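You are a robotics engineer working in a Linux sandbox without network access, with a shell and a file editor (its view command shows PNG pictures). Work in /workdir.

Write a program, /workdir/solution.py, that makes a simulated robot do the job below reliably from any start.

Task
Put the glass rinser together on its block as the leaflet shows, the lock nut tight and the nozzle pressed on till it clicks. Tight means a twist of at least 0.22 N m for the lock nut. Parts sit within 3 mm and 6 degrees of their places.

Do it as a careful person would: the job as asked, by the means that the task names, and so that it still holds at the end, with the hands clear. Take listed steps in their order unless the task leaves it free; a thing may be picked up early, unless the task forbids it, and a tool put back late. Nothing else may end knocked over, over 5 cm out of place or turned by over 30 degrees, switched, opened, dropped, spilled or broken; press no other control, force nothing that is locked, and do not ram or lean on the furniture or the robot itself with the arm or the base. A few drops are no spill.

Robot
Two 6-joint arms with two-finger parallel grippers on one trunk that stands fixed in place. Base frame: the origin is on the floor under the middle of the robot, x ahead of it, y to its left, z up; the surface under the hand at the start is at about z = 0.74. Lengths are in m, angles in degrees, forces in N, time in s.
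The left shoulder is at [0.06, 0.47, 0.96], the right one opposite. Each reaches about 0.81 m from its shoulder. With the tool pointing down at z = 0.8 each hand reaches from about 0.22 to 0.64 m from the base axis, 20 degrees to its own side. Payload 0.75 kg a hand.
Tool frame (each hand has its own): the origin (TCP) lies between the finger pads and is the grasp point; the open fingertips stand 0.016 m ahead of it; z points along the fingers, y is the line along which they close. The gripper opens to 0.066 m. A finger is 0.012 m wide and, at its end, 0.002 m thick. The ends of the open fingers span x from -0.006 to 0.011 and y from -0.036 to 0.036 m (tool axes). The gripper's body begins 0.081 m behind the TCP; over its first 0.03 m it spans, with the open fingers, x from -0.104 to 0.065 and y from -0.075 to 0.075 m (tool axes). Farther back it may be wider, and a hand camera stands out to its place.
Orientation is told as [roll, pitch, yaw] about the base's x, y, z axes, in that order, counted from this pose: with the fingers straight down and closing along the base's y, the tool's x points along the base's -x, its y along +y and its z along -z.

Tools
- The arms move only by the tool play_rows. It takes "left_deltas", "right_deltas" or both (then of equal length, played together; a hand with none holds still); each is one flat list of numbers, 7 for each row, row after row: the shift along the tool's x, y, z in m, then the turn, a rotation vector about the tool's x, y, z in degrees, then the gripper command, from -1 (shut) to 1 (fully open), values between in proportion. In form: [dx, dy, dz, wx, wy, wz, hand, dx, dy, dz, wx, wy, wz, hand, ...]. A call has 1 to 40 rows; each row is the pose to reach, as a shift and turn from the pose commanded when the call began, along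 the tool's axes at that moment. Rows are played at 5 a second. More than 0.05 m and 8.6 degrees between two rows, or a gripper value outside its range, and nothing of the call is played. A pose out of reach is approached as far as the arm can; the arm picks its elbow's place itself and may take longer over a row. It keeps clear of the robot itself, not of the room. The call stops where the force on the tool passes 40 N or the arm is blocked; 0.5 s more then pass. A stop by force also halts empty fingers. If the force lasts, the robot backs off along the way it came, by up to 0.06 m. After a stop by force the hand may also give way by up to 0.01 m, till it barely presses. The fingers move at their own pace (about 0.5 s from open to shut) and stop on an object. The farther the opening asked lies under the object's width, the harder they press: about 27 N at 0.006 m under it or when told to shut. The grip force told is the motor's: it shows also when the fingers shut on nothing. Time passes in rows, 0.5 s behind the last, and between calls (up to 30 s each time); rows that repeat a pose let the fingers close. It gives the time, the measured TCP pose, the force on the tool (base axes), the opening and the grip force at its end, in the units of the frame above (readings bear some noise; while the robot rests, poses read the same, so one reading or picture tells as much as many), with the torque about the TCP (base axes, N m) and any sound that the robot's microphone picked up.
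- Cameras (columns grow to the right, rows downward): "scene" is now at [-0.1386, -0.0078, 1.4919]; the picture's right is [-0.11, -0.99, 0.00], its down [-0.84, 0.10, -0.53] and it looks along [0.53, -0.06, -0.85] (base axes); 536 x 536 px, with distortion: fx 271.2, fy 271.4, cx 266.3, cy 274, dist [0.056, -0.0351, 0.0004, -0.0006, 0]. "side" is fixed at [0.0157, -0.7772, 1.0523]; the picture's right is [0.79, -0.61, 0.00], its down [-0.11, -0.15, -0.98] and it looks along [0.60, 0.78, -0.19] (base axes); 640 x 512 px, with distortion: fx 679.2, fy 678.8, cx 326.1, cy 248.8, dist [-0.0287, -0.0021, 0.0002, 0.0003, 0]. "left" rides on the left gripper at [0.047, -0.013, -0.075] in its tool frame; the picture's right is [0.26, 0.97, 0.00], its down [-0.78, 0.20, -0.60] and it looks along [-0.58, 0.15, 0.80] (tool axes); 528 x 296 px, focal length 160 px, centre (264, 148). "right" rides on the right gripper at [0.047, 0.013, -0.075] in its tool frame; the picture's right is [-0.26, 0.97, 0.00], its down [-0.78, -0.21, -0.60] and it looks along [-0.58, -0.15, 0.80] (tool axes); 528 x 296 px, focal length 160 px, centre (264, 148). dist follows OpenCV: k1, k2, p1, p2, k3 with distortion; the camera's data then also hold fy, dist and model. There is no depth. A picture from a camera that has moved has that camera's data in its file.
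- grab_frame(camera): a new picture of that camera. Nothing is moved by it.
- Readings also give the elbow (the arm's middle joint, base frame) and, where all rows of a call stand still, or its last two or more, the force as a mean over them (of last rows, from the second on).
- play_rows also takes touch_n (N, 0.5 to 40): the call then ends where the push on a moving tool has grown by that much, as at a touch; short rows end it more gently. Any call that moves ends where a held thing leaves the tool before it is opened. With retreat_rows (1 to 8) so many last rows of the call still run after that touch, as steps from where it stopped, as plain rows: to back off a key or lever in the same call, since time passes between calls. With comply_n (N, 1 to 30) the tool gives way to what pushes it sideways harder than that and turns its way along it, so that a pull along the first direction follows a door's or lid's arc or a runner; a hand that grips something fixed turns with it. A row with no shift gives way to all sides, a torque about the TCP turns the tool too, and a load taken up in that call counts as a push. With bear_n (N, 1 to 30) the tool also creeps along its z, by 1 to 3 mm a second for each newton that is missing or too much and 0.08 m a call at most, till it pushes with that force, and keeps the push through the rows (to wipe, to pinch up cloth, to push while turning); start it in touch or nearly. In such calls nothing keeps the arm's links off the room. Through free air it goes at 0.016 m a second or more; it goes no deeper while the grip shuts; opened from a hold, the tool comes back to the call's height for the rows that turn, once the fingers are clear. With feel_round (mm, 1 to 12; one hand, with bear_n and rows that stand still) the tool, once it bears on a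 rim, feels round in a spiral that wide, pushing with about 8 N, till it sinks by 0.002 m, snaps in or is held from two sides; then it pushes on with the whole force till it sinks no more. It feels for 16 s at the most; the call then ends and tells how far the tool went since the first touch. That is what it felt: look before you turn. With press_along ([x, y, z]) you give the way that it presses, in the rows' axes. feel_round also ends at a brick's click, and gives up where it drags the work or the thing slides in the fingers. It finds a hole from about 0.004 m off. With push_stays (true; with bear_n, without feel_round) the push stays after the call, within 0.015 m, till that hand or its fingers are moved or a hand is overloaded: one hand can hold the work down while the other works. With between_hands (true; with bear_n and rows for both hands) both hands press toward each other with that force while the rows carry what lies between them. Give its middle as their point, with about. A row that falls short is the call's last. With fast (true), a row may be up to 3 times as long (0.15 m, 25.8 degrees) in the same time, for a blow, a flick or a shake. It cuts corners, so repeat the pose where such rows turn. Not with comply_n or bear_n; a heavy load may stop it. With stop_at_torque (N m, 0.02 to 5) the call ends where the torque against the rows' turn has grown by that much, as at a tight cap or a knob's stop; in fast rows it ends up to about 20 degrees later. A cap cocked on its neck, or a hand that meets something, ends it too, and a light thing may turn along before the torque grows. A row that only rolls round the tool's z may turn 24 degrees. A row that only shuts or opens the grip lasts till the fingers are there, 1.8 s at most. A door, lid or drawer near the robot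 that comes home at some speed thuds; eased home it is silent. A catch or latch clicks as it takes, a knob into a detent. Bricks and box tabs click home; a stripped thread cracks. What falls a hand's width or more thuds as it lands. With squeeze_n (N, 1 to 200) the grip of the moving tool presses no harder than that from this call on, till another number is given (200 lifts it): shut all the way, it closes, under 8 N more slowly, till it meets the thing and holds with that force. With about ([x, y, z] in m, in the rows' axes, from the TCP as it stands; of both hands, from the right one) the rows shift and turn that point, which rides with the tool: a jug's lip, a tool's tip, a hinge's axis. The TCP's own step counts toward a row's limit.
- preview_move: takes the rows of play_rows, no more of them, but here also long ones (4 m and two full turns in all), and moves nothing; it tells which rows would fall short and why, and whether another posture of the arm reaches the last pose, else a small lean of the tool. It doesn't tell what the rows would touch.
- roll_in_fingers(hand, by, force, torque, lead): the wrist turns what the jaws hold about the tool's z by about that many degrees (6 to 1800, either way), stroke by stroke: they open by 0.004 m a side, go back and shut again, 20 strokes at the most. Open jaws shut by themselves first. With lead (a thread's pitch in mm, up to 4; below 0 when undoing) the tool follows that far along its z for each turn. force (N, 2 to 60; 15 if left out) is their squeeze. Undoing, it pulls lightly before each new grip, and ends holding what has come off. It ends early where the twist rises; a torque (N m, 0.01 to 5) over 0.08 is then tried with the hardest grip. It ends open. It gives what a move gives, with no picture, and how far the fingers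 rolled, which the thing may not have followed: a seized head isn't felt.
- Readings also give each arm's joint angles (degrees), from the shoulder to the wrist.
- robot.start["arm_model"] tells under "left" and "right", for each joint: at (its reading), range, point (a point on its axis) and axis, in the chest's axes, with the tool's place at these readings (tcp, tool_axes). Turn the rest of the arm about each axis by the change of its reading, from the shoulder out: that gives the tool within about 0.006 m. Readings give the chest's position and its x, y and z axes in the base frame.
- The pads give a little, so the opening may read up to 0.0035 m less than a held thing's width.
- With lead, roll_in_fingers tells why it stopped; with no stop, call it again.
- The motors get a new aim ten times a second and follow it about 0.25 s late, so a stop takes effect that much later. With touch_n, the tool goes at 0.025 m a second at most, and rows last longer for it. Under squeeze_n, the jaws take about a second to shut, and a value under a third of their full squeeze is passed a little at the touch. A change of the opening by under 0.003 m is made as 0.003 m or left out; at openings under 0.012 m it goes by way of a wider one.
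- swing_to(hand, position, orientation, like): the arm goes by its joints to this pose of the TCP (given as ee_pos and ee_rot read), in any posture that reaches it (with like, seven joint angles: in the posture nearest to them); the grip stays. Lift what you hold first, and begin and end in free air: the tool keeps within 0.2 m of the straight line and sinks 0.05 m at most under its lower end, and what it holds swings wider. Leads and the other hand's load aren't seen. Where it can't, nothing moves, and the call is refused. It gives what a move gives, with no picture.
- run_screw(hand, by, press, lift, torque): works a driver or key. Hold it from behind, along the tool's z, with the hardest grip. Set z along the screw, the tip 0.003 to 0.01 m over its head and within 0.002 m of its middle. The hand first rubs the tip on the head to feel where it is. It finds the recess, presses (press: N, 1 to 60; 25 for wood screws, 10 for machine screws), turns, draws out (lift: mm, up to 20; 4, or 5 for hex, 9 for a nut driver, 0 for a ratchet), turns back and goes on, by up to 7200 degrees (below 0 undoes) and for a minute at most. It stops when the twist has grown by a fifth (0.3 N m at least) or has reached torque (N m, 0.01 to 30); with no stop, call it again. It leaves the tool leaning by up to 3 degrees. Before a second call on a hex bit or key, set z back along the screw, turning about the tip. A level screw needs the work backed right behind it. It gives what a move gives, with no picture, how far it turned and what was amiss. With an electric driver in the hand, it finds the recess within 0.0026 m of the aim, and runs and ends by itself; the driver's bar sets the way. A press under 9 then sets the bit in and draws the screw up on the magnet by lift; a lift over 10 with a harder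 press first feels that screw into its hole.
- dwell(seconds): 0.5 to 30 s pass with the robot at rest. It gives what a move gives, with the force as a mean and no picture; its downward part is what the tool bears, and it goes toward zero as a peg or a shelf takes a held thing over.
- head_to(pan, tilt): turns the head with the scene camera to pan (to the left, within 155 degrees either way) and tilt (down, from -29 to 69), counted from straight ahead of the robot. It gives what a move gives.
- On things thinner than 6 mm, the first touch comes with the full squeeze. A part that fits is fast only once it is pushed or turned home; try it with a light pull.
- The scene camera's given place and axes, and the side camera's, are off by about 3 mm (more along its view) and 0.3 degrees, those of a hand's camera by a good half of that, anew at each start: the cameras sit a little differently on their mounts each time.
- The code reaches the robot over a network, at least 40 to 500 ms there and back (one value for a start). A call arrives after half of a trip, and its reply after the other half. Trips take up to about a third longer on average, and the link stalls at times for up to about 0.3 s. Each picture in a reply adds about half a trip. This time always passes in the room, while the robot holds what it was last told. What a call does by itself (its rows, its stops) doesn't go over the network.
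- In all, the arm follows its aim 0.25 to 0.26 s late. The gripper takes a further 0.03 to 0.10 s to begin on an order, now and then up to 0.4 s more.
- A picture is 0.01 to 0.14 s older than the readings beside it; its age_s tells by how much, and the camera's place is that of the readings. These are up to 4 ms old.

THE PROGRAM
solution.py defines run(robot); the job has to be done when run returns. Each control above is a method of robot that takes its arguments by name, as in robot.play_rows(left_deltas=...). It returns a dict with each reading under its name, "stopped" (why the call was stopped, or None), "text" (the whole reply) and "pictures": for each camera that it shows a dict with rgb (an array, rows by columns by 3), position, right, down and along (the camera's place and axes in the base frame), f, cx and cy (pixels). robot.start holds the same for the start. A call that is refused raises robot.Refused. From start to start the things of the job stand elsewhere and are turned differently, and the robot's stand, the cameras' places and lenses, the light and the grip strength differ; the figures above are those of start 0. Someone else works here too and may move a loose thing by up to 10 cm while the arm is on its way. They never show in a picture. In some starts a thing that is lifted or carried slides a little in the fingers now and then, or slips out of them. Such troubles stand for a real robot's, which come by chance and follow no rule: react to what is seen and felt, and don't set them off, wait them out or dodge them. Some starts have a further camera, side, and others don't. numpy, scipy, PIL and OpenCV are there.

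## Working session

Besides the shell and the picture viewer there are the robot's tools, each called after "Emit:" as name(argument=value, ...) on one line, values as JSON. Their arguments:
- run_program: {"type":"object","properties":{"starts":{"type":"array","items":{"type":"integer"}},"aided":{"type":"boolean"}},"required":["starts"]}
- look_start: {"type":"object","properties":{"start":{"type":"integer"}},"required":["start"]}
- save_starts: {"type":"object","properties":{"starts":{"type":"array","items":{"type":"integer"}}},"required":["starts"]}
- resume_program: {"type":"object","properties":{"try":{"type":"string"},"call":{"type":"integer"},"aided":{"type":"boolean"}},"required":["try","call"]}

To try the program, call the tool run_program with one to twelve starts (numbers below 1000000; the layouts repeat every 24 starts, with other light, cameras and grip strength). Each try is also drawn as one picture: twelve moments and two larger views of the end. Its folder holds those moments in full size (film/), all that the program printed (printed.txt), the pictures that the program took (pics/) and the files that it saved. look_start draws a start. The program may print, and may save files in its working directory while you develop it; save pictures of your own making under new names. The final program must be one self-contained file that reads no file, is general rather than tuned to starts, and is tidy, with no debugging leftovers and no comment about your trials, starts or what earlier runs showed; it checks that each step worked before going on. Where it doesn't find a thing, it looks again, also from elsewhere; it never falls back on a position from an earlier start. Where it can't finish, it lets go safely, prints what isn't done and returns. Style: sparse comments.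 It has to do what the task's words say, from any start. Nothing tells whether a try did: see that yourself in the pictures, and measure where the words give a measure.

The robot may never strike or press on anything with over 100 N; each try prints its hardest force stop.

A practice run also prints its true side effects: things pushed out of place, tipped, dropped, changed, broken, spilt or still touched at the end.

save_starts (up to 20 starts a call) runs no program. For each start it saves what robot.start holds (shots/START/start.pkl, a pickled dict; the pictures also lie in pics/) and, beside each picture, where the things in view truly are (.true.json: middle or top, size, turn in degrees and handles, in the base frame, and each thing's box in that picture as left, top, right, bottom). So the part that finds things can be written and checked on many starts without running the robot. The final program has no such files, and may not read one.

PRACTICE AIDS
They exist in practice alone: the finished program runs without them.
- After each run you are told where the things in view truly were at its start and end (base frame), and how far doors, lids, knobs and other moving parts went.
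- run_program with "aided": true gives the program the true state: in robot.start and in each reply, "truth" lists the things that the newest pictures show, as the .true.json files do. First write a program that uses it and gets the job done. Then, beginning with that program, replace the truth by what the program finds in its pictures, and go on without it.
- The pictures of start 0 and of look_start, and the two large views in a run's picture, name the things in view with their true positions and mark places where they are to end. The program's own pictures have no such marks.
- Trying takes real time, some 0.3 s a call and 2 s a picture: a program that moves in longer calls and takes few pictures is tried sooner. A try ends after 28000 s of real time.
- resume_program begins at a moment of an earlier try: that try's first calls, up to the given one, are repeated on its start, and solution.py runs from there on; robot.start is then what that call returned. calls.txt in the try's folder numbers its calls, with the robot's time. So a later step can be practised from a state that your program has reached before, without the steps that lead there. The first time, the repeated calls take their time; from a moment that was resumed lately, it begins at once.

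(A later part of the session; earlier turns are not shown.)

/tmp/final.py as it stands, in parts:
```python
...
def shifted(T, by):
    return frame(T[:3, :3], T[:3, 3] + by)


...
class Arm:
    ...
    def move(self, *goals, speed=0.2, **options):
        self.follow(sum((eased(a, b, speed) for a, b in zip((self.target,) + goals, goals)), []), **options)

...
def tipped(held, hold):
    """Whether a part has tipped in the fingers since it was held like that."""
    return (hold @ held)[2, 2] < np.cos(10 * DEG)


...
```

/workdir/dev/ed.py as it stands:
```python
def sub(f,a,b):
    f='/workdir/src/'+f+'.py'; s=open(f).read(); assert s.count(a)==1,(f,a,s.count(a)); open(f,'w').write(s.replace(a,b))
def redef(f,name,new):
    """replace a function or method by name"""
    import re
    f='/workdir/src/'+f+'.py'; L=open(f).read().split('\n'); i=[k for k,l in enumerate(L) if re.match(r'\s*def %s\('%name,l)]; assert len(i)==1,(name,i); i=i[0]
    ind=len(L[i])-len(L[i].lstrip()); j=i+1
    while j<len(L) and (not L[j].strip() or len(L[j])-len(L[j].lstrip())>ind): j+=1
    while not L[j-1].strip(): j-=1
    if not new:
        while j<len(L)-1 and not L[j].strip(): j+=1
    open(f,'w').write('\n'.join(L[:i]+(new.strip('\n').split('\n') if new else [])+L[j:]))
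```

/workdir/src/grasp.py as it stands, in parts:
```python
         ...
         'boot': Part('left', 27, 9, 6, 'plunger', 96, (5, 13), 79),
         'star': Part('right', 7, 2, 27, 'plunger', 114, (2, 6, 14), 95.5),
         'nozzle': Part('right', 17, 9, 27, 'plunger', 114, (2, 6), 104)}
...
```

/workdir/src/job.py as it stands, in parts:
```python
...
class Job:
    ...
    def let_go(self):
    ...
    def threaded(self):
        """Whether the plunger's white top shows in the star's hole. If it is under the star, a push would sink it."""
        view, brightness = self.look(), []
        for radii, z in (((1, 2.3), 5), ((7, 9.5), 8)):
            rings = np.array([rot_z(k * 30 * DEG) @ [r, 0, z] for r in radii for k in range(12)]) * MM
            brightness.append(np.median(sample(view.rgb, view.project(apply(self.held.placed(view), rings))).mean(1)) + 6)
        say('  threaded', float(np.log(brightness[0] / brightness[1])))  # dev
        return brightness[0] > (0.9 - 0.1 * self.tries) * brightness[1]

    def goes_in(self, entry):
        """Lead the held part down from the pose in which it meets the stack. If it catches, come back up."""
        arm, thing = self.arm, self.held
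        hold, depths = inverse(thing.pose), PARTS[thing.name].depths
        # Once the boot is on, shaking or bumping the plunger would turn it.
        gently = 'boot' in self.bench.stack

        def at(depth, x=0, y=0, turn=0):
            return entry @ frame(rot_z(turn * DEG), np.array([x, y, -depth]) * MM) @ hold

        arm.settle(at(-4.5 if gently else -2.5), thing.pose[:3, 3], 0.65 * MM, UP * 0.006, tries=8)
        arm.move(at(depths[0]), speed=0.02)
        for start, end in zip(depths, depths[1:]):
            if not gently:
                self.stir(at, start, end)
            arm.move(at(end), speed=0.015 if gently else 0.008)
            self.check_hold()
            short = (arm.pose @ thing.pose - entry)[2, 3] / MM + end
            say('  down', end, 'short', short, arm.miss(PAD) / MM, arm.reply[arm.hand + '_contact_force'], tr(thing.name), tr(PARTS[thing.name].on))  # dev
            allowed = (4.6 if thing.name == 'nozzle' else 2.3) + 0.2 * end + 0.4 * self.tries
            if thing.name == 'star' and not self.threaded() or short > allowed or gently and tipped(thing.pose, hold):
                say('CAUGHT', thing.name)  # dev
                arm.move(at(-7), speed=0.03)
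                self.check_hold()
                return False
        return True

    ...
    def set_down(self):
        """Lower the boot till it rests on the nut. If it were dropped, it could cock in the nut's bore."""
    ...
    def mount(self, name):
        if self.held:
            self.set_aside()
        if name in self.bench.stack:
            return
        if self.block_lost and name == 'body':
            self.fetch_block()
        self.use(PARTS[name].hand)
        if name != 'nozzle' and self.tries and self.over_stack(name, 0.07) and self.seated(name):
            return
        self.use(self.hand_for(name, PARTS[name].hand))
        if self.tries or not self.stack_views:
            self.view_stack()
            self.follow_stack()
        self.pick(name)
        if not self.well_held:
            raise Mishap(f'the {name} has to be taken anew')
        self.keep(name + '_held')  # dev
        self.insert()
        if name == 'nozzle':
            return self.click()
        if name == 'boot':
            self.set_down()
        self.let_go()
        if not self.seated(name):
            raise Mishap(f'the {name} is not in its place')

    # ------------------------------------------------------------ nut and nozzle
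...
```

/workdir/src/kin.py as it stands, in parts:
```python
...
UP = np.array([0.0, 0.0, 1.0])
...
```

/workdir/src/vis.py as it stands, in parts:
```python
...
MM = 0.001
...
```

```bash
cd /workdir/src; cat > /tmp/e.py <<'EOF'
exec(open('../dev/ed.py').read())
sub('job','(0.9 - 0.1 * self.tries) * brightness[1]','(1.05 - 0.05 * self.tries) * brightness[1]')
sub('job','''            if thing.name == 'star' and not self.threaded() or short > allowed or gently and tipped(thing.pose, hold):
''','''            if short > allowed or gently and tipped(thing.pose, hold) or thing.name == 'star' and not self.threaded():
''')
sub('job','''            self.set_down()
        self.let_go()
''','''            self.set_down()
        if name == 'star':
            self.arm.move(shifted(self.arm.target, -UP * 8 * MM), speed=0.015)
        self.let_go()
''')
sub('grasp',"114, (2, 6, 14), 95.5)","114, (2, 6), 95.5)")
EOF
python3 /tmp/e.py; cd ..; cat runs/05[0-4]_*/dev.txt runs/06[013]_*/dev.txt | grep -E "^(CAUGHT|MISHAP)" | sort | uniq -c | sort -rn; ls runs/05[0-4]_*/dev.txt runs/06[013]_*/dev.txt | wc -l; grep -B1 -A3 "CAUGHT boot" runs/05[0-4]_*/dev.txt runs/06[013]_*/dev.txt | grep -v settle | cut -c1-220 | head -30
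```

```text
     38 CAUGHT star
     28 CAUGHT nozzle
     26 MISHAP the star is not in its place
     11 CAUGHT seal
      9 CAUGHT plunger
      8 CAUGHT body
      7 MISHAP the dish has been moved
      6 MISHAP the spring has been moved
      6 CAUGHT washer
      5 MISHAP the nozzle is not in its place
      5 CAUGHT boot
      4 MISHAP the nozzle is not in the fingers
      3 MISHAP the seal is not in its place
      3 MISHAP the nut has been moved
      3 MISHAP the boot has been moved
      2 MISHAP the plunger is not in the fingers
      2 MISHAP the plunger has been moved
      2 MISHAP the nozzle has been moved
      2 MISHAP the nozzle catches on the plunger
      2 MISHAP the hand cameras do not agree with the arms
      2 MISHAP the body has been moved
      2 MISHAP the block has been moved
      2 MISHAP the ball is not in the fingers
      2 MISHAP stopped in row 5 (left hand): the held thing left the tool; the commanded pose is now the measured one
      1 MISHAP the star has been moved
      1 MISHAP the star catches on the plunger
      1 MISHAP the plunger was not found
      1 MISHAP the plunger has to be taken anew
      1 MISHAP the body is not in its place
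      1 MISHAP the body catches on the block
      1 MISHAP the block does not come along
      1 MISHAP stopped in row 8 (left hand): the held thing left the tool; the commanded pose is now the measured one
      1 MISHAP stopped in row 7 (right hand): the held thing left the tool; the commanded pose is now the measured one
      1 MISHAP stopped in row 5 (right hand): the held thing left the tool; the commanded pose is now the measured one
      1 MISHAP stopped in row 26 (right hand): the held thing left the tool; the commanded pose is now the measured one
      1 MISHAP stopped in row 14 (left hand): the held thing left the tool; the commanded pose is now the measured one
88
runs/060_start155/dev.txt-  down 13 short 10.91 [ 2.8 -3.1 10.1] [2.4, -0.6, 9.2] <boot [341, 1, 841] [832, 850] t5 y-125.0> <plunger [341, 1, 829] [802, 856] t2 y2.0>
runs/060_start155/dev.txt:CAUGHT boot
runs/060_start155/dev.txt-  in hand [ 0.1  0.  -0.9 -0.9 -4.8 -0. ] 0.7879 at [338   3 852] err [ 3.1 -0.6  1. ] tilt 5/5
--
runs/060_start155/dev.txt-  down 13 short 10.96 [ 3.9 -3.7  9.1] [1.0, -1.5, 10.5] <boot [342, 2, 841] [832, 849] t2 y-125.0> <plunger [341, 1, 829] [802, 856] t2 y-5.0>
runs/060_start155/dev.txt:CAUGHT boot
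runs/060_start155/dev.txt-  in hand [-0.1  0.  -2.7 -1.  -6.6 -0. ] 0.7986 at [339   4 852] err [ 3.2 -0.6  0.9] tilt 2/1
--
runs/060_start155/dev.txt-  down 13 short 10.78 [ 0.6 -1.4  5.4] [-3.1, 5.3, 7.1] <boot [340, 3, 841] [832, 850] t2 y-126.0> <plunger [340, 1, 829] [802, 856] t3 y-3.0>
runs/060_start155/dev.txt:CAUGHT boot
runs/060_start155/dev.txt-  in hand [ 0.   0.  -0.1 -0.5 -0.3 -0. ] 0.7875 at [340   3 855] err [ 3.2 -0.9  1.1] tilt 2/2
runs/060_start155/dev.txt-  in hand [ 0.4  0.  -0.7 -0.4 -2.6 -0. ] 0.6459 at [339   2 841] err [ 3.4 -1.4  1.6] tilt 4/5
runs/060_start155/dev.txt-  down 13 short 11.65 [ 3.5 -3.  10.9] [-2.1, 4.2, 10.7] <boot [339, 2, 841] [832, 850] t5 y-125.0> <plunger [339, 2, 829] [802, 856] t3 y-3.0>
runs/060_start155/dev.txt:CAUGHT boot
runs/060_start155/dev.txt-  in hand [ 0.   0.1 -0.4 -0.4 -3.4 -0. ] 0.7298 at [336   5 850] err [ 3.5 -1.5  0.7] tilt 3/4
--
runs/060_start155/dev.txt-  down 13 short 10.75 [ 2.6 -3.6 11. ] [1.4, -0.2, 13.9] <boot [340, -1, 841] [833, 849] t0 y-125.0> <plunger [341, 0, 829] [802, 857] t3 y-4.0>
runs/060_start155/dev.txt:CAUGHT boot
runs/060_start155/dev.txt-  in hand [ 0.1  0.  -0.6 -0.5 -3.1 -0. ] 0.6652 at [339   0 852] err [ 3.  -0.6  1.7] tilt 0/1
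runs/060_start155/dev.txt-MB 202 wall 2210 sim 1469.6
```

```bash
cd /workdir; grep -c "MISHAP the star is not in its place" runs/05[0-4]_*/dev.txt runs/06[013]_*/dev.txt | grep -v ":0"; grep -c "MISHAP the nozzle is not in its place" runs/05[0-4]_*/dev.txt runs/06[013]_*/dev.txt | grep -v ":0"; grep -E "STATE|MISHAP|CAUGHT|SEATED|hold cost|down|bore|TRIAL|twists" runs/060_start155/dev.txt | cut -c1-200 | head -70
```

```text
runs/050_start106/dev.txt:1
runs/052_start126/dev.txt:8
runs/052_start129/dev.txt:7
runs/052_start142/dev.txt:2
runs/052_start143/dev.txt:7
runs/063_start191/dev.txt:1
runs/052_start130/dev.txt:1
runs/052_start134/dev.txt:1
runs/052_start140/dev.txt:1
runs/054_start147/dev.txt:2
STATE find_the_parts 0 t 0
STATE bring_the_block_within_reach 34 t 73.4
STATE body 71 t 204.4
  hold cost 7.281 clear, slant, lean, q5, opening, pad 16.62 24 24 0.2197 37 [ 0.  0. 37.]
STATE body_held 91 t 264.8
  down 9 short -0.1125 [-0.   1.   0.3] [-0.6, 2.8, 0.1] <body [336, 5, 795] [770, 821] t1 y86.0> <block [336, 4, 760] [740, 780] t0 y-96.0>
  SEATED? body 0.8192 0.8192 tint 0.9084812 high 0.6067 at [336   5 791] err [ 3.4 -1.7  0.6] tilt 0/0 yawerr 2
  bore 0.4083 before 0
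STATE ball 110 t 302.4
  hold cost 41.34 clear, slant, lean, q5, opening, pad 0.7131 24 24 -27.18 24 [2.3 0.  7.9]
STATE ball_held 125 t 339.7
  bore 0.8568 before 0.4083
  bore 0.8611 before 0.4083
STATE spring 144 t 373.8
  hold cost 4.045 clear, slant, lean, q5, opening, pad 4.202 8 8 -17.79 24 [ 0. -0. 12.]
STATE spring_held 159 t 412.9
  bore 0.3537 before 0.8611
STATE plunger 171 t 434.2
  hold cost 0.1172 clear, slant, lean, q5, opening, pad 29.09 0 0 -1.088 21 [ 0. -0. 45.]
STATE plunger_held 185 t 469.8
  down 10 short 0.214 [ 0.7 -0.6 -0. ] [0.6, -1.1, 1.9] <plunger [337, 4, 832] [804, 859] t1 y-16.0> <body [336, 4, 791] [766, 816] t0 y84.0>
  SEATED? plunger 0.6998 0.6998 tint 0.9265658 high 0.8134 at [337   4 827] err [ 3.6 -1.5  0.8] tilt 1/3
STATE seal 205 t 507.7
  hold cost 0.9535 clear, slant, lean, q5, opening, pad 4.938 0 0 -28.77 62 [0.  0.  1.5]
STATE seal_held 220 t 545.8
  down 8 short 1.366 [0.7 0.2 2.3] [-0.7, -0.3, 2.8] <seal [337, 4, 812] [805, 818] t12 y-150.0> <body [336, 4, 791] [766, 816] t0 y83.0>
  down 16 short -0.5188 [0.1 0.1 0.3] [1.0, -1.9, 2.4] <seal [336, 4, 802] [795, 808] t10 y-150.0> <body [336, 4, 791] [766, 816] t0 y84.0>
  SEATED? seal 0.9108 0.9108 tint 0.8181149 high 0.8324 at [336   5 798] err [ 2.8 -1.2  0.8] tilt 2/0
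STATE dish 239 t 586.7
  hold cost 0.1622 clear, slant, lean, q5, opening, pad 6.749 0 0 -4.673 16 [ 20.7 -56.9  10. ]
STATE dish_held 257 t 633.7
  down 11 short -0.9734 [-0.6 -0.3 -0.7] [-1.0, -2.9, 0.3] <dish [336, 4, 815] [804, 826] t1 y-51.0> <body [336, 4, 791] [766, 816] t0 y84.0>
  SEATED? dish 0.8212 0.8212 tint 0.61980915 high -0.683 at [336   4 810] err [ 2.7 -0.9 -0.7] tilt 1/0
STATE washer 275 t 671.2
  hold cost 4.48 clear, slant, lean, q5, opening, pad 3.981 4 4 56.66 52 [ 0. -0.  1.]
STATE washer_held 293 t 720.8
  down 5 short 0.8743 [-1.   0.8  1.2] [0.0, 0.5, 4.4] <washer [336, 5, 813] [811, 815] t1 y-60.0> <body [336, 4, 791] [766, 816] t0 y84.0>
  SEATED? washer 0.8838 0.8838 tint 0.4948773 high 1.791 at [336   4 805] err [ 3.  -0.7  2.3] tilt 1/0
STATE nut 310 t 754.9
  hold cost 0.1109 clear, slant, lean, q5, opening, pad 6.319 0 0 -0.8765 50 [ 0. -0.  7.]
STATE nut_held 326 t 793.9
  SEATED? nut 0.8155 0.8155 tint 0.85104436 high 0.03972 at [336   5 821] err [ 3.1 -1.2  0. ] tilt 0/0
STATE tighten_the_nut 342 t 823.6
  twists [ 0.   8.5 24.5 25.5 32.5 38.5 34.5] idle 0.085 <nut [336, 5, 813] [807, 819] t0 y1.0> <body [336, 5, 791] [766, 816] t0 y81.0> <block [336, 5, 760] [740, 780] t0 y-96.0>
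STATE feel_the_flats_of_the_nut 421 t 1004
STATE boot 447 t 1048
  hold cost 1.992 clear, slant, lean, q5, opening, pad 5.18 0 0 68.95 39 [ 0. -0.  9.]
STATE boot_held 486 t 1125
  down 13 short 0.2469 [-1.2  0.3  0.8] [-0.1, -0.9, 0.8] <boot [336, 5, 831] [822, 840] t2 y-127.0> <plunger [337, 5, 827] [799, 854] t2 y-10.0>
TRIAL 80 None 1 | 1 0 14 2 -2 2 | 1 -1 14 0 -2 2 | 1 -1 14 0 -2 2 | [ 1.2 -0.6 79. ] [-0.6 -0.4 -0.2]
  down 13 short -2.499 [-1.6  0.1 -2.6] [-1.1, 2.1, 1.2] <boot [336, 5, 828] [819, 836] t1 y-127.0> <plunger [337, 4, 827] [799, 854] t2 y-9.0>
TRIAL 78.5 3 2 | 2 -1 14 1 -3 7 | 1 -1 14 3 -3 2 | 1 -1 14 3 -3 2 | [ 3.4 -2.2 79.3] [-1.3 -2.   3.9]
  down 13 short -0.6151 [-0.4  0.5 -0.6] [-0.7, 0.2, 0.7] <boot [337, 5, 830] [821, 838] t2 y-127.0> <plunger [337, 5, 827] [799, 854] t4 y-8.0>
TRIAL None None 0 | 1 0 17 2 -3 4 | 1 0 14 0 -2 3 | 1 0 14 0 -2 3 | [ 1.3  0.9 82.3] [-0.4  0.5 -0.6]
  down 13 short 0.7234 [-1.8 -1.2  0.8] [0.2, -1.3, 1.8] <boot [336, 3, 831] [823, 839] t1 y-126.0> <plunger [336, 4, 827] [799, 854] t3 y-11.0>
TRIAL 80 3 1 | 2 -1 14 2 -2 4 | 2 -1 14 0 -2 4 | 2 -1 14 0 -2 4 | [ 2.2 -0.  80. ] [-2.5 -1.1  0.5]
  down 13 short 3.3 [-1.  -1.1  4.3] [0.0, -0.2, 4.6] <boot [340, 0, 840] [832, 849] t1 y-125.0> <plunger [337, 3, 823] [795, 851] t5 y-6.0>
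TRIAL 78.5 None 2 | 3 -4 18 2 -3 3 | 3 -2 19 1 -3 1 | 3 -2 19 1 -3 1 | [-0.1 -0.3 77.4] [-1.3 -0.7  2.3]
  down 13 short 0.4384 [-0.7 -0.9  0.5] [0.5, -0.4, 2.3] <boot [339, 1, 839] [830, 848] t3 y-125.0> <plunger [337, 3, 815] [788, 843] t3 y7.0>
TRIAL None 3 0 | 4 -1 25 3 -3 3 | 1 0 13 7 -2 1 | 1 0 13 7 -2 1 | [ 1.4  0.8 82.4] [-2.2 -0.  -0.5]
  down 13 short 10.91 [ 2.8 -3.1 10.1] [2.4, -0.6, 9.2] <boot [341, 1, 841] [832, 850] t5 y-125.0> <plunger [341, 1, 829] [802, 856] t2 y2.0>
CAUGHT boot
  down 13 short 10.96 [ 3.9 -3.7  9.1] [1.0, -1.5, 10.5] <boot [342, 2, 841] [832, 849] t2 y-125.0> <plunger [341, 1, 829] [802, 856] t2 y-5.0>
CAUGHT boot
  down 13 short 10.78 [ 0.6 -1.4  5.4] [-3.1, 5.3, 7.1] <boot [340, 3, 841] [832, 850] t2 y-126.0> <plunger [340, 1, 829] [802, 856] t3 y-3.0>
CAUGHT boot
  down 13 short 11.65 [ 3.5 -3.  10.9] [-2.1, 4.2, 10.7] <boot [339, 2, 841] [832, 850] t5 y-125.0> <plunger [339, 2, 829] [802, 856] t3 y-3.0>
CAUGHT boot
  down 13 short 10.75 [ 2.6 -3.6 11. ] [1.4, -0.2, 13.9] <boot [340, -1, 841] [833, 849] t0 y-125.0> <plunger [341, 0, 829] [802, 857] t3 y-4.0>
CAUGHT boot
```

```bash
cd /workdir; python3 dev/final.py; diff bak/061/solution_final.py solution.py; mkdir -p bak/064; cp src/*.py bak/064/; cp solution.py bak/064/solution_final.py
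```

```text
undefined mishap 1690
1725 lines; over 125: []
940c940
<          'star': Part('right', 7, 2, 27, 'plunger', 114, (2, 6, 14), 95.5),
---
>          'star': Part('right', 7, 2, 27, 'plunger', 114, (2, 6), 95.5),
1452a1453,1460
>     def threaded(self):
>         """Whether the plunger's white top shows in the star's hole. If it is under the star, a push would sink it."""
>         view, brightness = self.look(), []
>         for radii, z in (((1, 2.3), 5), ((7, 9.5), 8)):
>             rings = np.array([rot_z(k * 30 * DEG) @ [r, 0, z] for r in radii for k in range(12)]) * MM
>             brightness.append(np.median(sample(view.rgb, view.project(apply(self.held.placed(view), rings))).mean(1)) + 6)
>         return brightness[0] > (1.05 - 0.05 * self.tries) * brightness[1]
> 
1472c1480
<             if short > allowed or gently and tipped(thing.pose, hold):
---
>             if short > allowed or gently and tipped(thing.pose, hold) or thing.name == 'star' and not self.threaded():
1543a1552,1553
>         if name == 'star':
>             self.arm.move(shifted(self.arm.target, -UP * 8 * MM), speed=0.015)
```

```bash
cd /workdir; cmp solution.py bak/064/solution_final.py && echo "solution.py is the new final build"; ls runs | sed 's/_start.*//' | uniq -c | tail -3
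```

```text
solution.py is the new final build
     12 061
     12 062
     12 063
```

Emit:
run_program(starts=[196,197,198,199,200,201,202,203,204,205,206,207])

```text
start 196: the program ran to its end; ended at 1246 s after 565 calls; force stops 0; side effects: none; picture: runs/064_start196/film.png
truly, at the start (base frame, m): holding block middle [0.529, 0.097, 0.76], turned 100.0 degrees; valve body middle [0.439, 0.231, 0.769], turned -18.0 degrees; valve ball middle [0.417, 0.315, 0.75], turned 58.0 degrees; valve spring middle [0.498, 0.405, 0.753], turned -155.0 degrees; plunger middle [0.611, 0.34, 0.771], turned -175.0 degrees; rubber seal middle [0.538, 0.307, 0.755], turned -90.0 degrees; drip dish middle [0.593, -0.165, 0.754], turned -90.0 degrees; fibre washer middle [0.538, 0.229, 0.754], turned -90.0 degrees; rubber boot middle [0.472, 0.468, 0.748], turned -173.0 degrees; press star middle [0.472, -0.073, 0.76], turned -90.0 degrees; lock nut middle [0.608, 0.277, 0.75], turned 61.0 degrees; spray nozzle middle [0.463, -0.185, 0.756], turned -90.0 degrees; parts tray middle [0.538, -0.125, 0.751], turned -90.0 degrees; parts tray middle [0.538, 0.305, 0.748], turned -90.0 degrees
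truly, at the end (base frame, m): holding block middle [0.526, 0.084, 0.76], turned 101.0 degrees; valve body middle [0.526, 0.084, 0.791], turned -79.0 degrees; valve ball middle [0.525, 0.085, 0.776], turned -4.0 degrees; valve spring middle [0.526, 0.083, 0.791], turned -164.0 degrees; plunger middle [0.526, 0.083, 0.827], turned 101.0 degrees; rubber seal middle [0.525, 0.084, 0.798], turned -156.0 degrees; drip dish middle [0.525, 0.083, 0.81], turned -39.0 degrees; fibre washer middle [0.526, 0.084, 0.805], turned -69.0 degrees; rubber boot middle [0.525, 0.083, 0.827], turned 129.0 degrees; press star middle [0.526, 0.078, 0.839], turned -93.0 degrees; lock nut middle [0.526, 0.084, 0.813], turned 1.0 degrees; spray nozzle middle [0.527, 0.081, 0.856], turned -65.0 degrees; parts tray middle [0.538, 0.305, 0.748], turned -90.0 degrees; parts tray middle [0.538, -0.125, 0.751], turned -90.0 degrees
The rinser is together: the lock nut took 0.42 N m and the nozzle clicked.

start 197: the program ran to its end; ended at 1306 s after 560 calls; force stops 0; side effects: none; picture: runs/064_start197/film.png
truly, at the start (base frame, m): holding block middle [0.513, 0.04, 0.76], turned -90.0 degrees; valve body middle [0.488, 0.326, 0.769], turned 147.0 degrees; valve ball middle [0.478, 0.184, 0.75], turned 66.0 degrees; valve spring middle [0.664, 0.255, 0.753], turned 102.0 degrees; plunger middle [0.499, 0.428, 0.767], turned -4.0 degrees; rubber seal middle [0.538, 0.257, 0.755], turned -90.0 degrees; drip dish middle [0.593, -0.206, 0.754], turned -91.0 degrees; fibre washer middle [0.538, 0.179, 0.754], turned -90.0 degrees; rubber boot middle [0.556, 0.424, 0.748], turned -40.0 degrees; press star middle [0.474, -0.112, 0.76], turned -91.0 degrees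; lock nut middle [0.63, 0.317, 0.75], turned 158.0 degrees; spray nozzle middle [0.462, -0.223, 0.756], turned -91.0 degrees; parts tray middle [0.539, -0.165, 0.751], turned -91.0 degrees
truly, at the end (base frame, m): holding block middle [0.509, 0.027, 0.76], turned -97.0 degrees; valve body middle [0.509, 0.027, 0.791], turned 83.0 degrees; valve ball middle [0.51, 0.027, 0.776], turned 34.0 degrees; valve spring middle [0.509, 0.028, 0.791], turned 49.0 degrees; plunger middle [0.508, 0.027, 0.827], turned -66.0 degrees; rubber seal middle [0.509, 0.027, 0.798], turned -158.0 degrees; drip dish middle [0.509, 0.027, 0.81], turned -61.0 degrees; fibre washer middle [0.509, 0.027, 0.805], turned -70.0 degrees; rubber boot middle [0.508, 0.027, 0.827], turned -99.0 degrees; press star middle [0.505, 0.024, 0.839], turned -137.0 degrees; lock nut middle [0.509, 0.027, 0.813], turned 101.0 degrees; spray nozzle middle [0.506, 0.026, 0.856], turned -63.0 degrees; parts tray middle [0.538, 0.255, 0.748], turned -90.0 degrees; parts tray middle [0.539, -0.165, 0.751], turned -91.0 degrees
The rinser is together: the lock nut took 0.33 N m and the nozzle clicked.

start 198: the program ran to its end; ended at 1351 s after 574 calls; force stops 0; side effects: none; picture: runs/064_start198/film.png
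truly, at the start (base frame, m): holding block middle [0.492, 0.081, 0.76], turned -92.0 degrees; valve body middle [0.458, 0.235, 0.769], turned -90.0 degrees; valve ball middle [0.645, 0.462, 0.746], turned 81.0 degrees; valve spring middle [0.647, 0.293, 0.753], turned 119.0 degrees; plunger middle [0.419, 0.438, 0.767], turned 61.0 degrees; rubber seal middle [0.538, 0.307, 0.755], turned -90.0 degrees; drip dish middle [0.593, -0.165, 0.754], turned -90.0 degrees; fibre washer middle [0.538, 0.229, 0.754], turned -90.0 degrees; rubber boot middle [0.472, 0.462, 0.748], turned 42.0 degrees; press star middle [0.472, -0.073, 0.76], turned -90.0 degrees; lock nut middle [0.619, 0.404, 0.75], turned 137.0 degrees; spray nozzle middle [0.463, -0.185, 0.756], turned -90.0 degrees; parts tray middle [0.538, -0.125, 0.751], turned -90.0 degrees; parts tray middle [0.538, 0.305, 0.748], turned -90.0 degrees; glass rinser leaflet middle [0.785, 0.141, 0.873], turned -90.0 degrees
truly, at the end (base frame, m): holding block middle [0.487, 0.067, 0.76], turned -93.0 degrees; valve body middle [0.486, 0.067, 0.791], turned -93.0 degrees; valve ball middle [0.486, 0.066, 0.776], turned 57.0 degrees; valve spring middle [0.486, 0.068, 0.791], turned 53.0 degrees; plunger middle [0.487, 0.069, 0.827], turned -5.0 degrees; rubber seal middle [0.487, 0.067, 0.798], turned -151.0 degrees; drip dish middle [0.486, 0.067, 0.81], turned -31.0 degrees; fibre washer middle [0.486, 0.067, 0.805], turned -64.0 degrees; rubber boot middle [0.486, 0.068, 0.827], turned -15.0 degrees; press star middle [0.488, 0.066, 0.84], turned -86.0 degrees; lock nut middle [0.486, 0.067, 0.813], turned 75.0 degrees; spray nozzle middle [0.487, 0.07, 0.856], turned -62.0 degrees; parts tray middle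 [0.538, 0.305, 0.748], turned -90.0 degrees; parts tray middle [0.538, -0.125, 0.751], turned -90.0 degrees
The rinser is together: the lock nut took 0.46 N m and the nozzle clicked.

start 199: the program ran to its end; ended at 1379 s after 601 calls; force stops 0; side effects: none; picture: runs/064_start199/film.png
truly, at the start (base frame, m): holding block middle [0.487, -0.059, 0.76], turned -83.0 degrees; valve body middle [0.423, 0.098, 0.769], turned -154.0 degrees; valve ball middle [0.62, 0.266, 0.75], turned 92.0 degrees; valve spring middle [0.458, 0.299, 0.746], turned 175.0 degrees; plunger middle [0.417, 0.243, 0.771], turned -34.0 degrees; rubber seal middle [0.538, 0.157, 0.755], turned -90.0 degrees; drip dish middle [0.598, -0.307, 0.754], turned -89.0 degrees; fibre washer middle [0.538, 0.079, 0.754], turned -90.0 degrees; rubber boot middle [0.537, 0.317, 0.748], turned 24.0 degrees; press star middle [0.475, -0.218, 0.76], turned -89.0 degrees; lock nut middle [0.449, 0.182, 0.75], turned -9.0 degrees; spray nozzle middle [0.468, -0.33, 0.756], turned -89.0 degrees; parts tray middle [0.538, 0.155, 0.748], turned -90.0 degrees; parts tray middle [0.542, -0.268, 0.751], turned -89.0 degrees
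truly, at the end (base frame, m): holding block middle [0.482, -0.046, 0.76], turned -80.0 degrees; valve body middle [0.481, -0.046, 0.791], turned -140.0 degrees; valve ball middle [0.481, -0.045, 0.776], turned 105.0 degrees; plunger middle [0.481, -0.048, 0.827], turned -60.0 degrees; rubber seal middle [0.481, -0.046, 0.798], turned -79.0 degrees; drip dish middle [0.481, -0.046, 0.81], turned -52.0 degrees; fibre washer middle [0.48, -0.046, 0.805], turned -61.0 degrees; rubber boot middle [0.481, -0.048, 0.827], turned -14.0 degrees; press star middle [0.484, -0.052, 0.839], turned -58.0 degrees; lock nut middle [0.481, -0.046, 0.813], turned -31.0 degrees; spray nozzle middle [0.482, -0.049, 0.856], turned -54.0 degrees; parts tray middle [0.542, -0.268, 0.751], turned -89.0 degrees; parts tray middle [0.538, 0.155, 0.748], turned -90.0 degrees
The rinser is together: the lock nut took 0.33 N m and the nozzle clicked.

start 200: the program ran to its end; ended at 1122 s after 530 calls; force stops 0; side effects: none; picture: runs/064_start200/film.png
truly, at the start (base frame, m): holding block middle [0.503, 0.034, 0.76], turned -92.0 degrees; valve body middle [0.394, 0.426, 0.765], turned -122.0 degrees; valve ball middle [0.487, 0.283, 0.75], turned 151.0 degrees; valve spring middle [0.647, 0.247, 0.753], turned 39.0 degrees; plunger middle [0.508, 0.332, 0.771], turned -113.0 degrees; rubber seal middle [0.538, 0.257, 0.755], turned -90.0 degrees; drip dish middle [0.594, -0.215, 0.754], turned -85.0 degrees; fibre washer middle [0.538, 0.179, 0.754], turned -90.0 degrees; rubber boot middle [0.592, 0.331, 0.752], turned 14.0 degrees; press star middle [0.466, -0.135, 0.76], turned -85.0 degrees; lock nut middle [0.647, 0.3, 0.75], turned -84.0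 degrees; spray nozzle middle [0.466, -0.247, 0.756], turned -85.0 degrees; parts tray middle [0.536, -0.18, 0.751], turned -85.0 degrees
truly, at the end (base frame, m): holding block middle [0.497, 0.022, 0.76], turned -86.0 degrees; valve body middle [0.497, 0.022, 0.791], turned -146.0 degrees; valve ball middle [0.496, 0.022, 0.776], turned 93.0 degrees; valve spring middle [0.497, 0.023, 0.791], turned 34.0 degrees; plunger middle [0.497, 0.023, 0.827], turned -145.0 degrees; rubber seal middle [0.497, 0.023, 0.798], turned -153.0 degrees; drip dish middle [0.497, 0.023, 0.81], turned -49.0 degrees; fibre washer middle [0.497, 0.023, 0.805], turned -62.0 degrees; rubber boot middle [0.497, 0.023, 0.827], turned -18.0 degrees; press star middle [0.495, 0.023, 0.84], turned -154.0 degrees; lock nut middle [0.497, 0.022, 0.813], turned -141.0 degrees; spray nozzle middle [0.499, 0.024, 0.856], turned -52.0 degrees; parts tray middle [0.538, 0.255, 0.748], turned -90.0 degrees; parts tray middle [0.536, -0.18, 0.751], turned -85.0 degrees
The rinser is together: the lock nut took 0.41 N m and the nozzle clicked.

start 201: the program ran to its end; ended at 1191 s after 563 calls; force stops 0; side effects: none; picture: runs/064_start201/film.png
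truly, at the start (base frame, m): holding block middle [0.511, 0.03, 0.76], turned -87.0 degrees; valve body middle [0.432, 0.182, 0.769], turned 122.0 degrees; valve ball middle [0.409, 0.425, 0.746], turned 173.0 degrees; valve spring middle [0.625, 0.243, 0.753], turned -91.0 degrees; plunger middle [0.594, 0.193, 0.771], turned 133.0 degrees; rubber seal middle [0.538, 0.257, 0.755], turned -90.0 degrees; drip dish middle [0.593, -0.215, 0.754], turned -90.0 degrees; fibre washer middle [0.538, 0.179, 0.754], turned -90.0 degrees; rubber boot middle [0.478, 0.338, 0.752], turned -138.0 degrees; press star middle [0.472, -0.123, 0.76], turned -90.0 degrees; lock nut middle [0.601, 0.293, 0.75], turned -41.0 degrees; spray nozzle middle [0.463, -0.235, 0.756], turned -90.0 degrees; parts tray middle [0.538, 0.255, 0.748], turned -90.0 degrees; parts tray middle [0.538, -0.175, 0.751], turned -90.0 degrees
truly, at the end (base frame, m): holding block middle [0.505, 0.014, 0.76], turned -87.0 degrees; valve body middle [0.505, 0.014, 0.791], turned 93.0 degrees; valve ball middle [0.505, 0.015, 0.776], turned 111.0 degrees; valve spring middle [0.504, 0.014, 0.791], turned -115.0 degrees; plunger middle [0.504, 0.013, 0.827], turned 96.0 degrees; rubber seal middle [0.505, 0.014, 0.798], turned -156.0 degrees; drip dish middle [0.505, 0.014, 0.81], turned -57.0 degrees; fibre washer middle [0.504, 0.015, 0.805], turned -66.0 degrees; rubber boot middle [0.504, 0.013, 0.827], turned 140.0 degrees; press star middle [0.501, 0.01, 0.839], turned -141.0 degrees; lock nut middle [0.505, 0.014, 0.813], turned -95.0 degrees; spray nozzle middle [0.503, 0.012, 0.856], turned -58.0 degrees; parts tray middle [0.538, 0.255, 0.748], turned -90.0 degrees; parts tray middle [0.538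, -0.175, 0.751], turned -90.0 degrees
The rinser is together: the lock nut took 0.36 N m and the nozzle clicked.

start 202: the program ran to its end; ended at 1358 s after 611 calls; force stops 0; side effects: none; picture: runs/064_start202/film.png
truly, at the start (base frame, m): holding block middle [0.489, 0.084, 0.76], turned -92.0 degrees; valve body middle [0.431, 0.257, 0.769], turned -171.0 degrees; valve ball middle [0.413, 0.333, 0.75], turned -90.0 degrees; valve spring middle [0.479, 0.352, 0.753], turned -136.0 degrees; plunger middle [0.466, 0.438, 0.767], turned -138.0 degrees; rubber seal middle [0.538, 0.307, 0.755], turned -90.0 degrees; drip dish middle [0.593, -0.165, 0.754], turned -90.0 degrees; fibre washer middle [0.538, 0.229, 0.754], turned -90.0 degrees; rubber boot middle [0.606, 0.311, 0.752], turned -24.0 degrees; press star middle [0.472, -0.073, 0.76], turned -90.0 degrees; lock nut middle [0.568, 0.406, 0.75], turned 163.0 degrees; spray nozzle middle [0.463, -0.185, 0.756], turned -90.0 degrees; parts tray middle [0.538, 0.305, 0.748], turned -90.0 degrees; parts tray middle [0.538, -0.125, 0.751], turned -90.0 degrees
truly, at the end (base frame, m): holding block middle [0.484, 0.072, 0.76], turned -84.0 degrees; valve body middle [0.484, 0.071, 0.791], turned 154.0 degrees; valve ball middle [0.483, 0.073, 0.776], turned 26.0 degrees; valve spring middle [0.483, 0.072, 0.791], turned -61.0 degrees; plunger middle [0.484, 0.071, 0.827], turned -167.0 degrees; rubber seal middle [0.483, 0.072, 0.798], turned -170.0 degrees; drip dish middle [0.483, 0.072, 0.81], turned -32.0 degrees; fibre washer middle [0.483, 0.072, 0.805], turned -130.0 degrees; rubber boot middle [0.484, 0.071, 0.827], turned -51.0 degrees; press star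 middle [0.486, 0.066, 0.839], turned -80.0 degrees; lock nut middle [0.484, 0.071, 0.813], turned 70.0 degrees; spray nozzle middle [0.486, 0.069, 0.856], turned -55.0 degrees; parts tray middle [0.521, 0.287, 0.748], turned -84.0 degrees; parts tray middle [0.539, -0.126, 0.751], turned -90.0 degrees
The rinser is together: the lock nut took 0.37 N m and the nozzle clicked.

start 203: the program ran to its end; ended at 1367 s after 627 calls; force stops 0; side effects: none; picture: runs/064_start203/film.png
truly, at the start (base frame, m): holding block middle [0.513, -0.01, 0.76], turned -90.0 degrees; valve body middle [0.643, 0.174, 0.769], turned 122.0 degrees; valve spring middle [0.637, 0.304, 0.753], turned 44.0 degrees; plunger middle [0.574, 0.272, 0.771], turned 20.0 degrees; rubber seal middle [0.538, 0.207, 0.755], turned -90.0 degrees; drip dish middle [0.588, -0.26, 0.754], turned -86.0 degrees; fibre washer middle [0.538, 0.129, 0.754], turned -90.0 degrees; rubber boot middle [0.475, 0.312, 0.752], turned -155.0 degrees; press star middle [0.461, -0.177, 0.76], turned -86.0 degrees; lock nut middle [0.607, 0.365, 0.746], turned 61.0 degrees; spray nozzle middle [0.46, -0.289, 0.756], turned -86.0 degrees; parts tray middle [0.531, -0.224, 0.751], turned -86.0 degrees
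truly, at the end (base frame, m): holding block middle [0.507, 0.003, 0.76], turned -100.0 degrees; valve body middle [0.507, 0.003, 0.791], turned 80.0 degrees; valve spring middle [0.506, 0.003, 0.791], turned -12.0 degrees; plunger middle [0.505, 0.002, 0.827], turned -11.0 degrees; rubber seal middle [0.507, 0.004, 0.798], turned -141.0 degrees; drip dish middle [0.507, 0.004, 0.81], turned -33.0 degrees; fibre washer middle [0.507, 0.003, 0.805], turned -57.0 degrees; rubber boot middle [0.506, 0.003, 0.827], turned -118.0 degrees; press star middle [0.504, -0.002, 0.839], turned -99.0 degrees; lock nut middle [0.507, 0.003, 0.813], turned 8.0 degrees; spray nozzle middle [0.504, 0.002, 0.856], turned -49.0 degrees; parts tray middle [0.531, -0.224, 0.751], turned -86.0 degrees; parts tray middle [0.535, 0.205, 0.748], turned -90.0 degrees
The rinser is together: the lock nut took 0.34 N m and the nozzle clicked.

start 204: the program ran to its end; ended at 1246 s after 561 calls; force stops 0; side effects: none; picture: runs/064_start204/film.png
truly, at the start (base frame, m): holding block middle [0.496, -0.068, 0.76], turned -85.0 degrees; valve body middle [0.454, 0.323, 0.765], turned -111.0 degrees; valve ball middle [0.492, 0.159, 0.75], turned 134.0 degrees; valve spring middle [0.563, 0.229, 0.753], turned 156.0 degrees; plunger middle [0.527, 0.314, 0.767], turned 16.0 degrees; rubber seal middle [0.538, 0.157, 0.755], turned -90.0 degrees; drip dish middle [0.593, -0.315, 0.754], turned -90.0 degrees; fibre washer middle [0.538, 0.079, 0.754], turned -90.0 degrees; rubber boot middle [0.511, 0.259, 0.752], turned -90.0 degrees; press star middle [0.472, -0.223, 0.76], turned -90.0 degrees; lock nut middle [0.648, 0.216, 0.75], turned 85.0 degrees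; spray nozzle middle [0.463, -0.335, 0.756], turned -90.0 degrees; parts tray middle [0.538, 0.155, 0.748], turned -90.0 degrees; parts tray middle [0.538, -0.275, 0.751], turned -90.0 degrees
truly, at the end (base frame, m): holding block middle [0.49, -0.054, 0.76], turned -80.0 degrees; valve body middle [0.489, -0.054, 0.791], turned -140.0 degrees; valve ball middle [0.488, -0.054, 0.776], turned 86.0 degrees; valve spring middle [0.488, -0.055, 0.791], turned 115.0 degrees; plunger middle [0.49, -0.054, 0.827], turned -30.0 degrees; rubber seal middle [0.489, -0.054, 0.798], turned -148.0 degrees; drip dish middle [0.489, -0.053, 0.81], turned -50.0 degrees; fibre washer middle [0.489, -0.054, 0.805], turned -60.0 degrees; rubber boot middle [0.489, -0.054, 0.827], turned -69.0 degrees; press star middle [0.488, -0.056, 0.84], turned -138.0 degrees; lock nut middle [0.489, -0.054, 0.813], turned 31.0 degrees; spray nozzle middle [0.491, -0.054, 0.856], turned -53.0 degrees; parts tray middle [0.538, -0.275, 0.751], turned -90.0 degrees; parts tray middle [0.538, 0.155, 0.748], turned -90.0 degrees
The rinser is together: the lock nut took 0.37 N m and the nozzle clicked.

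start 205: the program ran to its end; ended at 1572 s after 609 calls; force stops 0; side effects: none; picture: runs/064_start205/film.png
truly, at the start (base frame, m): holding block middle [0.489, -0.062, 0.76], turned -81.0 degrees; valve body middle [0.403, 0.316, 0.765], turned 1.0 degrees; valve ball middle [0.453, 0.308, 0.746], turned -164.0 degrees; valve spring middle [0.416, 0.249, 0.753], turned 47.0 degrees; plunger middle [0.547, 0.323, 0.767], turned -56.0 degrees; rubber seal middle [0.538, 0.157, 0.755], turned -90.0 degrees; drip dish middle [0.593, -0.315, 0.754], turned -90.0 degrees; fibre washer middle [0.538, 0.079, 0.754], turned -90.0 degrees; rubber boot middle [0.486, 0.225, 0.752], turned 43.0 degrees; press star middle [0.472, -0.223, 0.76], turned -90.0 degrees; lock nut middle [0.61, 0.133, 0.75], turned -108.0 degrees; spray nozzle middle [0.463, -0.335, 0.756], turned -90.0 degrees; parts tray middle [0.538, -0.275, 0.751], turned -90.0 degrees; parts tray middle [0.538, 0.155, 0.748], turned -90.0 degrees
truly, at the end (base frame, m): holding block middle [0.486, -0.052, 0.76], turned -81.0 degrees; valve body middle [0.485, -0.052, 0.791], turned -22.0 degrees; valve ball middle [0.485, -0.051, 0.776], turned 156.0 degrees; valve spring middle [0.484, -0.052, 0.791], turned -16.0 degrees; plunger middle [0.485, -0.053, 0.827], turned -83.0 degrees; rubber seal middle [0.485, -0.051, 0.798], turned -144.0 degrees; drip dish middle [0.485, -0.051, 0.81], turned -49.0 degrees; fibre washer middle [0.485, -0.051, 0.805], turned -57.0 degrees; rubber boot middle [0.485, -0.053, 0.827], turned 29.0 degrees; press star middle [0.483, -0.057, 0.839], turned -136.0 degrees; lock nut middle [0.485, -0.052, 0.813], turned -136.0 degrees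; spray nozzle middle [0.485, -0.055, 0.856], turned -43.0 degrees; parts tray middle [0.538, -0.275, 0.751], turned -90.0 degrees; parts tray middle [0.538, 0.155, 0.748], turned -90.0 degrees
The rinser is together: the lock nut took 0.32 N m and the nozzle clicked.

start 206: the program ran to its end; ended at 1573 s after 574 calls; force stops 0; side effects: none; picture: runs/064_start206/film.png
truly, at the start (base frame, m): holding block middle [0.498, 0.085, 0.76], turned -93.0 degrees; valve body middle [0.452, 0.253, 0.769], turned -61.0 degrees; valve ball middle [0.586, 0.354, 0.75], turned -179.0 degrees; valve spring middle [0.62, 0.327, 0.753], turned -69.0 degrees; plunger middle [0.648, 0.457, 0.747], turned 178.0 degrees; rubber seal middle [0.538, 0.307, 0.755], turned -90.0 degrees; drip dish middle [0.585, -0.163, 0.754], turned -89.0 degrees; fibre washer middle [0.538, 0.229, 0.754], turned -90.0 degrees; rubber boot middle [0.503, 0.378, 0.752], turned 155.0 degrees; press star middle [0.462, -0.074, 0.76], turned -89.0 degrees; lock nut middle [0.639, 0.28, 0.75], turned 101.0 degrees; spray nozzle middle [0.456, -0.186, 0.756], turned -89.0 degrees; parts tray middle [0.538, 0.305, 0.748], turned -90.0 degrees; parts tray middle [0.529, -0.124, 0.751], turned -89.0 degrees
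truly, at the end (base frame, m): holding block middle [0.497, 0.075, 0.76], turned -93.0 degrees; valve body middle [0.496, 0.075, 0.791], turned -94.0 degrees; valve ball middle [0.496, 0.074, 0.776], turned 110.0 degrees; valve spring middle [0.497, 0.075, 0.791], turned -139.0 degrees; plunger middle [0.496, 0.076, 0.827], turned -124.0 degrees; rubber seal middle [0.496, 0.076, 0.798], turned -160.0 degrees; drip dish middle [0.496, 0.076, 0.81], turned -20.0 degrees; fibre washer middle [0.496, 0.076, 0.805], turned -67.0 degrees; rubber boot middle [0.496, 0.076, 0.827], turned 98.0 degrees; press star middle [0.497, 0.074, 0.84], turned -85.0 degrees; lock nut middle [0.496, 0.075, 0.813], turned 46.0 degrees; spray nozzle middle [0.497, 0.078, 0.856], turned -58.0 degrees; parts tray middle [0.538, 0.305, 0.748], turned -90.0 degrees; parts tray middle [0.535, -0.13, 0.751], turned -88.0 degrees
The rinser is together: the lock nut took 0.40 N m and the nozzle clicked.

start 207: the program ran to its end; ended at 1276 s after 574 calls; force stops 0; side effects: none; picture: runs/064_start207/film.png
truly, at the start (base frame, m): holding block middle [0.487, -0.057, 0.76], turned -90.0 degrees; valve body middle [0.458, 0.323, 0.765], turned -132.0 degrees; valve ball middle [0.605, 0.219, 0.75], turned 35.0 degrees; valve spring middle [0.52, 0.262, 0.753], turned 34.0 degrees; plunger middle [0.64, 0.323, 0.767], turned -133.0 degrees; rubber seal middle [0.538, 0.157, 0.755], turned -90.0 degrees; drip dish middle [0.583, -0.326, 0.754], turned -96.0 degrees; fibre washer middle [0.538, 0.079, 0.754], turned -90.0 degrees; rubber boot middle [0.624, 0.09, 0.752], turned -174.0 degrees; press star middle [0.471, -0.223, 0.76], turned -96.0 degrees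; lock nut middle [0.55, 0.311, 0.746], turned 80.0 degrees; spray nozzle middle [0.451, -0.333, 0.756], turned -96.0 degrees; parts tray middle [0.538, 0.155, 0.748], turned -90.0 degrees; parts tray middle [0.532, -0.281, 0.751], turned -96.0 degrees
truly, at the end (base frame, m): holding block middle [0.482, -0.047, 0.76], turned -95.0 degrees; valve body middle [0.482, -0.047, 0.791], turned -156.0 degrees; valve ball middle [0.482, -0.047, 0.776], turned 1.0 degrees; valve spring middle [0.481, -0.047, 0.791], turned 82.0 degrees; plunger middle [0.481, -0.046, 0.827], turned 173.0 degrees; rubber seal middle [0.483, -0.047, 0.798], turned -155.0 degrees; drip dish middle [0.482, -0.047, 0.81], turned -52.0 degrees; fibre washer middle [0.482, -0.048, 0.805], turned -61.0 degrees; rubber boot middle [0.481, -0.046, 0.827], turned 130.0 degrees; press star middle [0.484, -0.047, 0.84], turned -42.0 degrees; lock nut middle [0.482, -0.047, 0.813], turned 42.0 degrees; spray nozzle middle [0.481, -0.044, 0.856], turned -54.0 degrees; parts tray middle [0.532, -0.281, 0.751], turned -96.0 degrees; parts tray middle [0.538, 0.155, 0.748], turned -90.0 degrees
The rinser is together: the lock nut took 0.37 N m and the nozzle clicked.
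```

```bash
cd /workdir; cmp solution.py runs/064_start196/solution.py && echo same-as-run; head -c 600 runs/064_start202/calls.txt; echo; cat runs/064_start202/printed.txt; echo; for d in runs/064_*; do echo $d $(grep -ciE "left the tool|thud|stopped|slip" $d/calls.txt) swings $(grep -c swing_to $d/calls.txt); done; grep -nE "open\(|pickle|truth|say\(|# dev|import " solution.py; grep -nE "#" solution.py | cut -c1-150
```

```text
same-as-run
1 1.7 s swing_to
2 3.7 s swing_to
3 4.9 s head_to
4 4.9 s grab_frame
5 8.3 s play_rows
6 11.9 s play_rows
7 12.0 s grab_frame
8 15.2 s play_rows
9 15.3 s grab_frame
10 18.3 s play_rows
11 18.4 s grab_frame
12 22.1 s play_rows
13 22.1 s grab_frame
14 25.0 s play_rows
15 25.0 s grab_frame
16 29.7 s play_rows
17 29.7 s grab_frame
18 34.6 s play_rows
19 34.6 s grab_frame
20 40.1 s play_rows
21 42.7 s play_rows
22 42.8 s grab_frame
23 46.0 s play_rows
24 46.0 s grab_frame
25 48.9 s play_rows
26 48.9 s grab_frame
27 52.5 s play_rows
28 52.6 s grab_frame
29 55.7 s play_rows
30 55.7 s grab_frame
31 61
The rinser is together: the lock nut took 0.37 N m and the nozzle clicked.

runs/064_start196 0 swings 3
runs/064_start197 0 swings 3
runs/064_start198 0 swings 4
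runs/064_start199 0 swings 3
runs/064_start200 0 swings 3
runs/064_start201 0 swings 3
runs/064_start202 0 swings 5
runs/064_start203 0 swings 5
runs/064_start204 0 swings 3
runs/064_start205 0 swings 3
runs/064_start206 0 swings 3
runs/064_start207 0 swings 3
7:from collections import namedtuple
8:from itertools import product
10:import cv2
11:import numpy as np
12:from scipy.spatial import ConvexHull
13:from scipy.spatial.transform import Rotation
15:# ---------------------------------------------------------------- geometry
116:# ---------------------------------------------------------------- pictures
120:# Convex pieces of a finger: x, y beyond half the opening, z in the tool frame.
466:# ---------------------------------------------------------------- the parts
502:# The cups and ribs of the left tray.
522:    # The smaller sphere is the bright disc in which the nozzle's dome mirrors the room.
525:# ---------------------------------------------------------------- finding things
526:# Red and blue against green, as logarithms, and how far each may be off.
530:# In the order of search: what is found first is left out of account afterwards.
620:            # On the grey table, a white part may stand out only by its warmer tone.
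782:# ---------------------------------------------------------------- arms
926:# ---------------------------------------------------------------- holds
927:# hand: the one that looks for it first; width, pad: its width and the pads' height where it is held;
928:# on: the part that it goes on; entry, depths, seat: the height over the table where its foot meets that part,
929:# the stages by which it is led on from there, and where it ends. In mm and N.
1040:# ---------------------------------------------------------------- the job
1041:# Where a hand looks from its tray's middle (forward, outward), from how far, with what turn and lean.
1044:# Close looks at a part: turn, lean, and how far aside from the arm's own bearing the hand leans.
1047:# Where a part is tried while it catches, in mm.
1064:    # ------------------------------------------------------------ moving and looking
1187:    # ------------------------------------------------------------ the block
1210:            # The more the fingers lean, the more they tend to ride up out of the pocket.
1244:    # ------------------------------------------------------------ carrying
1302:        # The spring's coils show edges that would suit any pose.
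1335:    # ------------------------------------------------------------ the stack
1390:            # The star hides the plunger, but shows how it leans.
1465:        # Once the boot is on, shaking or bumping the plunger would turn it.
1499:        # With its flats in line with the nut's, the boot would be pressed into the nut; crosswise it stays on top.
1558:    # ------------------------------------------------------------ nut and nozzle
1671:    # ------------------------------------------------------------ the whole
```

```bash
cd /workdir; cat dev/raw.py; python3 - <<'EOF'
import numpy as np
D={196:((526,84),(526,83),(527,81)),197:((509,27),(508,27),(506,26)),198:((486,67),(487,69),(487,70)),199:((481,-46),(481,-48),(482,-49)),200:((497,22),(497,23),(499,24)),201:((505,14),(504,13),(503,12)),202:((484,71),(484,71),(486,69)),203:((507,3),(505,2),(504,2)),204:((489,-54),(490,-54),(491,-54)),205:((485,-52),(485,-53),(485,-55)),206:((496,75),(496,76),(497,78)),207:((482,-47),(481,-46),(481,-44))}
for k,(b,p,n) in D.items(): print(k,'plunger %.1f nozzle %.1f mm off the body axis'%(np.hypot(*np.subtract(p,b)),np.hypot(*np.subtract(n,b))))
EOF
```

```text
# raw.py run first_call last_call cols scale [x0 y0 x1 y1]
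from util import *
def rawshots(run):
    calls=[int(l.split()[0]) for l in open(f'/workdir/runs/{run}/calls.txt') if 'grab_frame' in l]
    files=[f for f in sorted(glob.glob(f'/workdir/runs/{run}/pics/*.png'),key=lambda f:int(os.path.basename(f).split('_')[0])) if not os.path.basename(f).startswith('000_')]
    return list(zip(calls,files))
if __name__=='__main__':
    a,b=int(sys.argv[2]),int(sys.argv[3]); sc=float(sys.argv[5]); x0,y0,x1,y1=map(int,sys.argv[6:10]) if len(sys.argv)>6 else (0,0,528,296)
    montage([label(cv2.resize(cv2.imread(f)[y0:y1,x0:x1],None,fx=sc,fy=sc,interpolation=cv2.INTER_CUBIC if sc>1 else cv2.INTER_AREA),str(c)) for c,f in rawshots(sys.argv[1]) if a<=c<=b],int(sys.argv[4]))
196 plunger 1.0 nozzle 3.2 mm off the body axis
197 plunger 1.0 nozzle 3.2 mm off the body axis
198 plunger 2.2 nozzle 3.2 mm off the body axis
199 plunger 2.0 nozzle 3.2 mm off the body axis
200 plunger 1.0 nozzle 2.8 mm off the body axis
201 plunger 1.4 nozzle 2.8 mm off the body axis
202 plunger 0.0 nozzle 2.8 mm off the body axis
203 plunger 2.2 nozzle 3.2 mm off the body axis
204 plunger 1.0 nozzle 2.0 mm off the body axis
205 plunger 1.0 nozzle 3.0 mm off the body axis
206 plunger 1.0 nozzle 3.2 mm off the body axis
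207 plunger 1.4 nozzle 3.2 mm off the body axis
```

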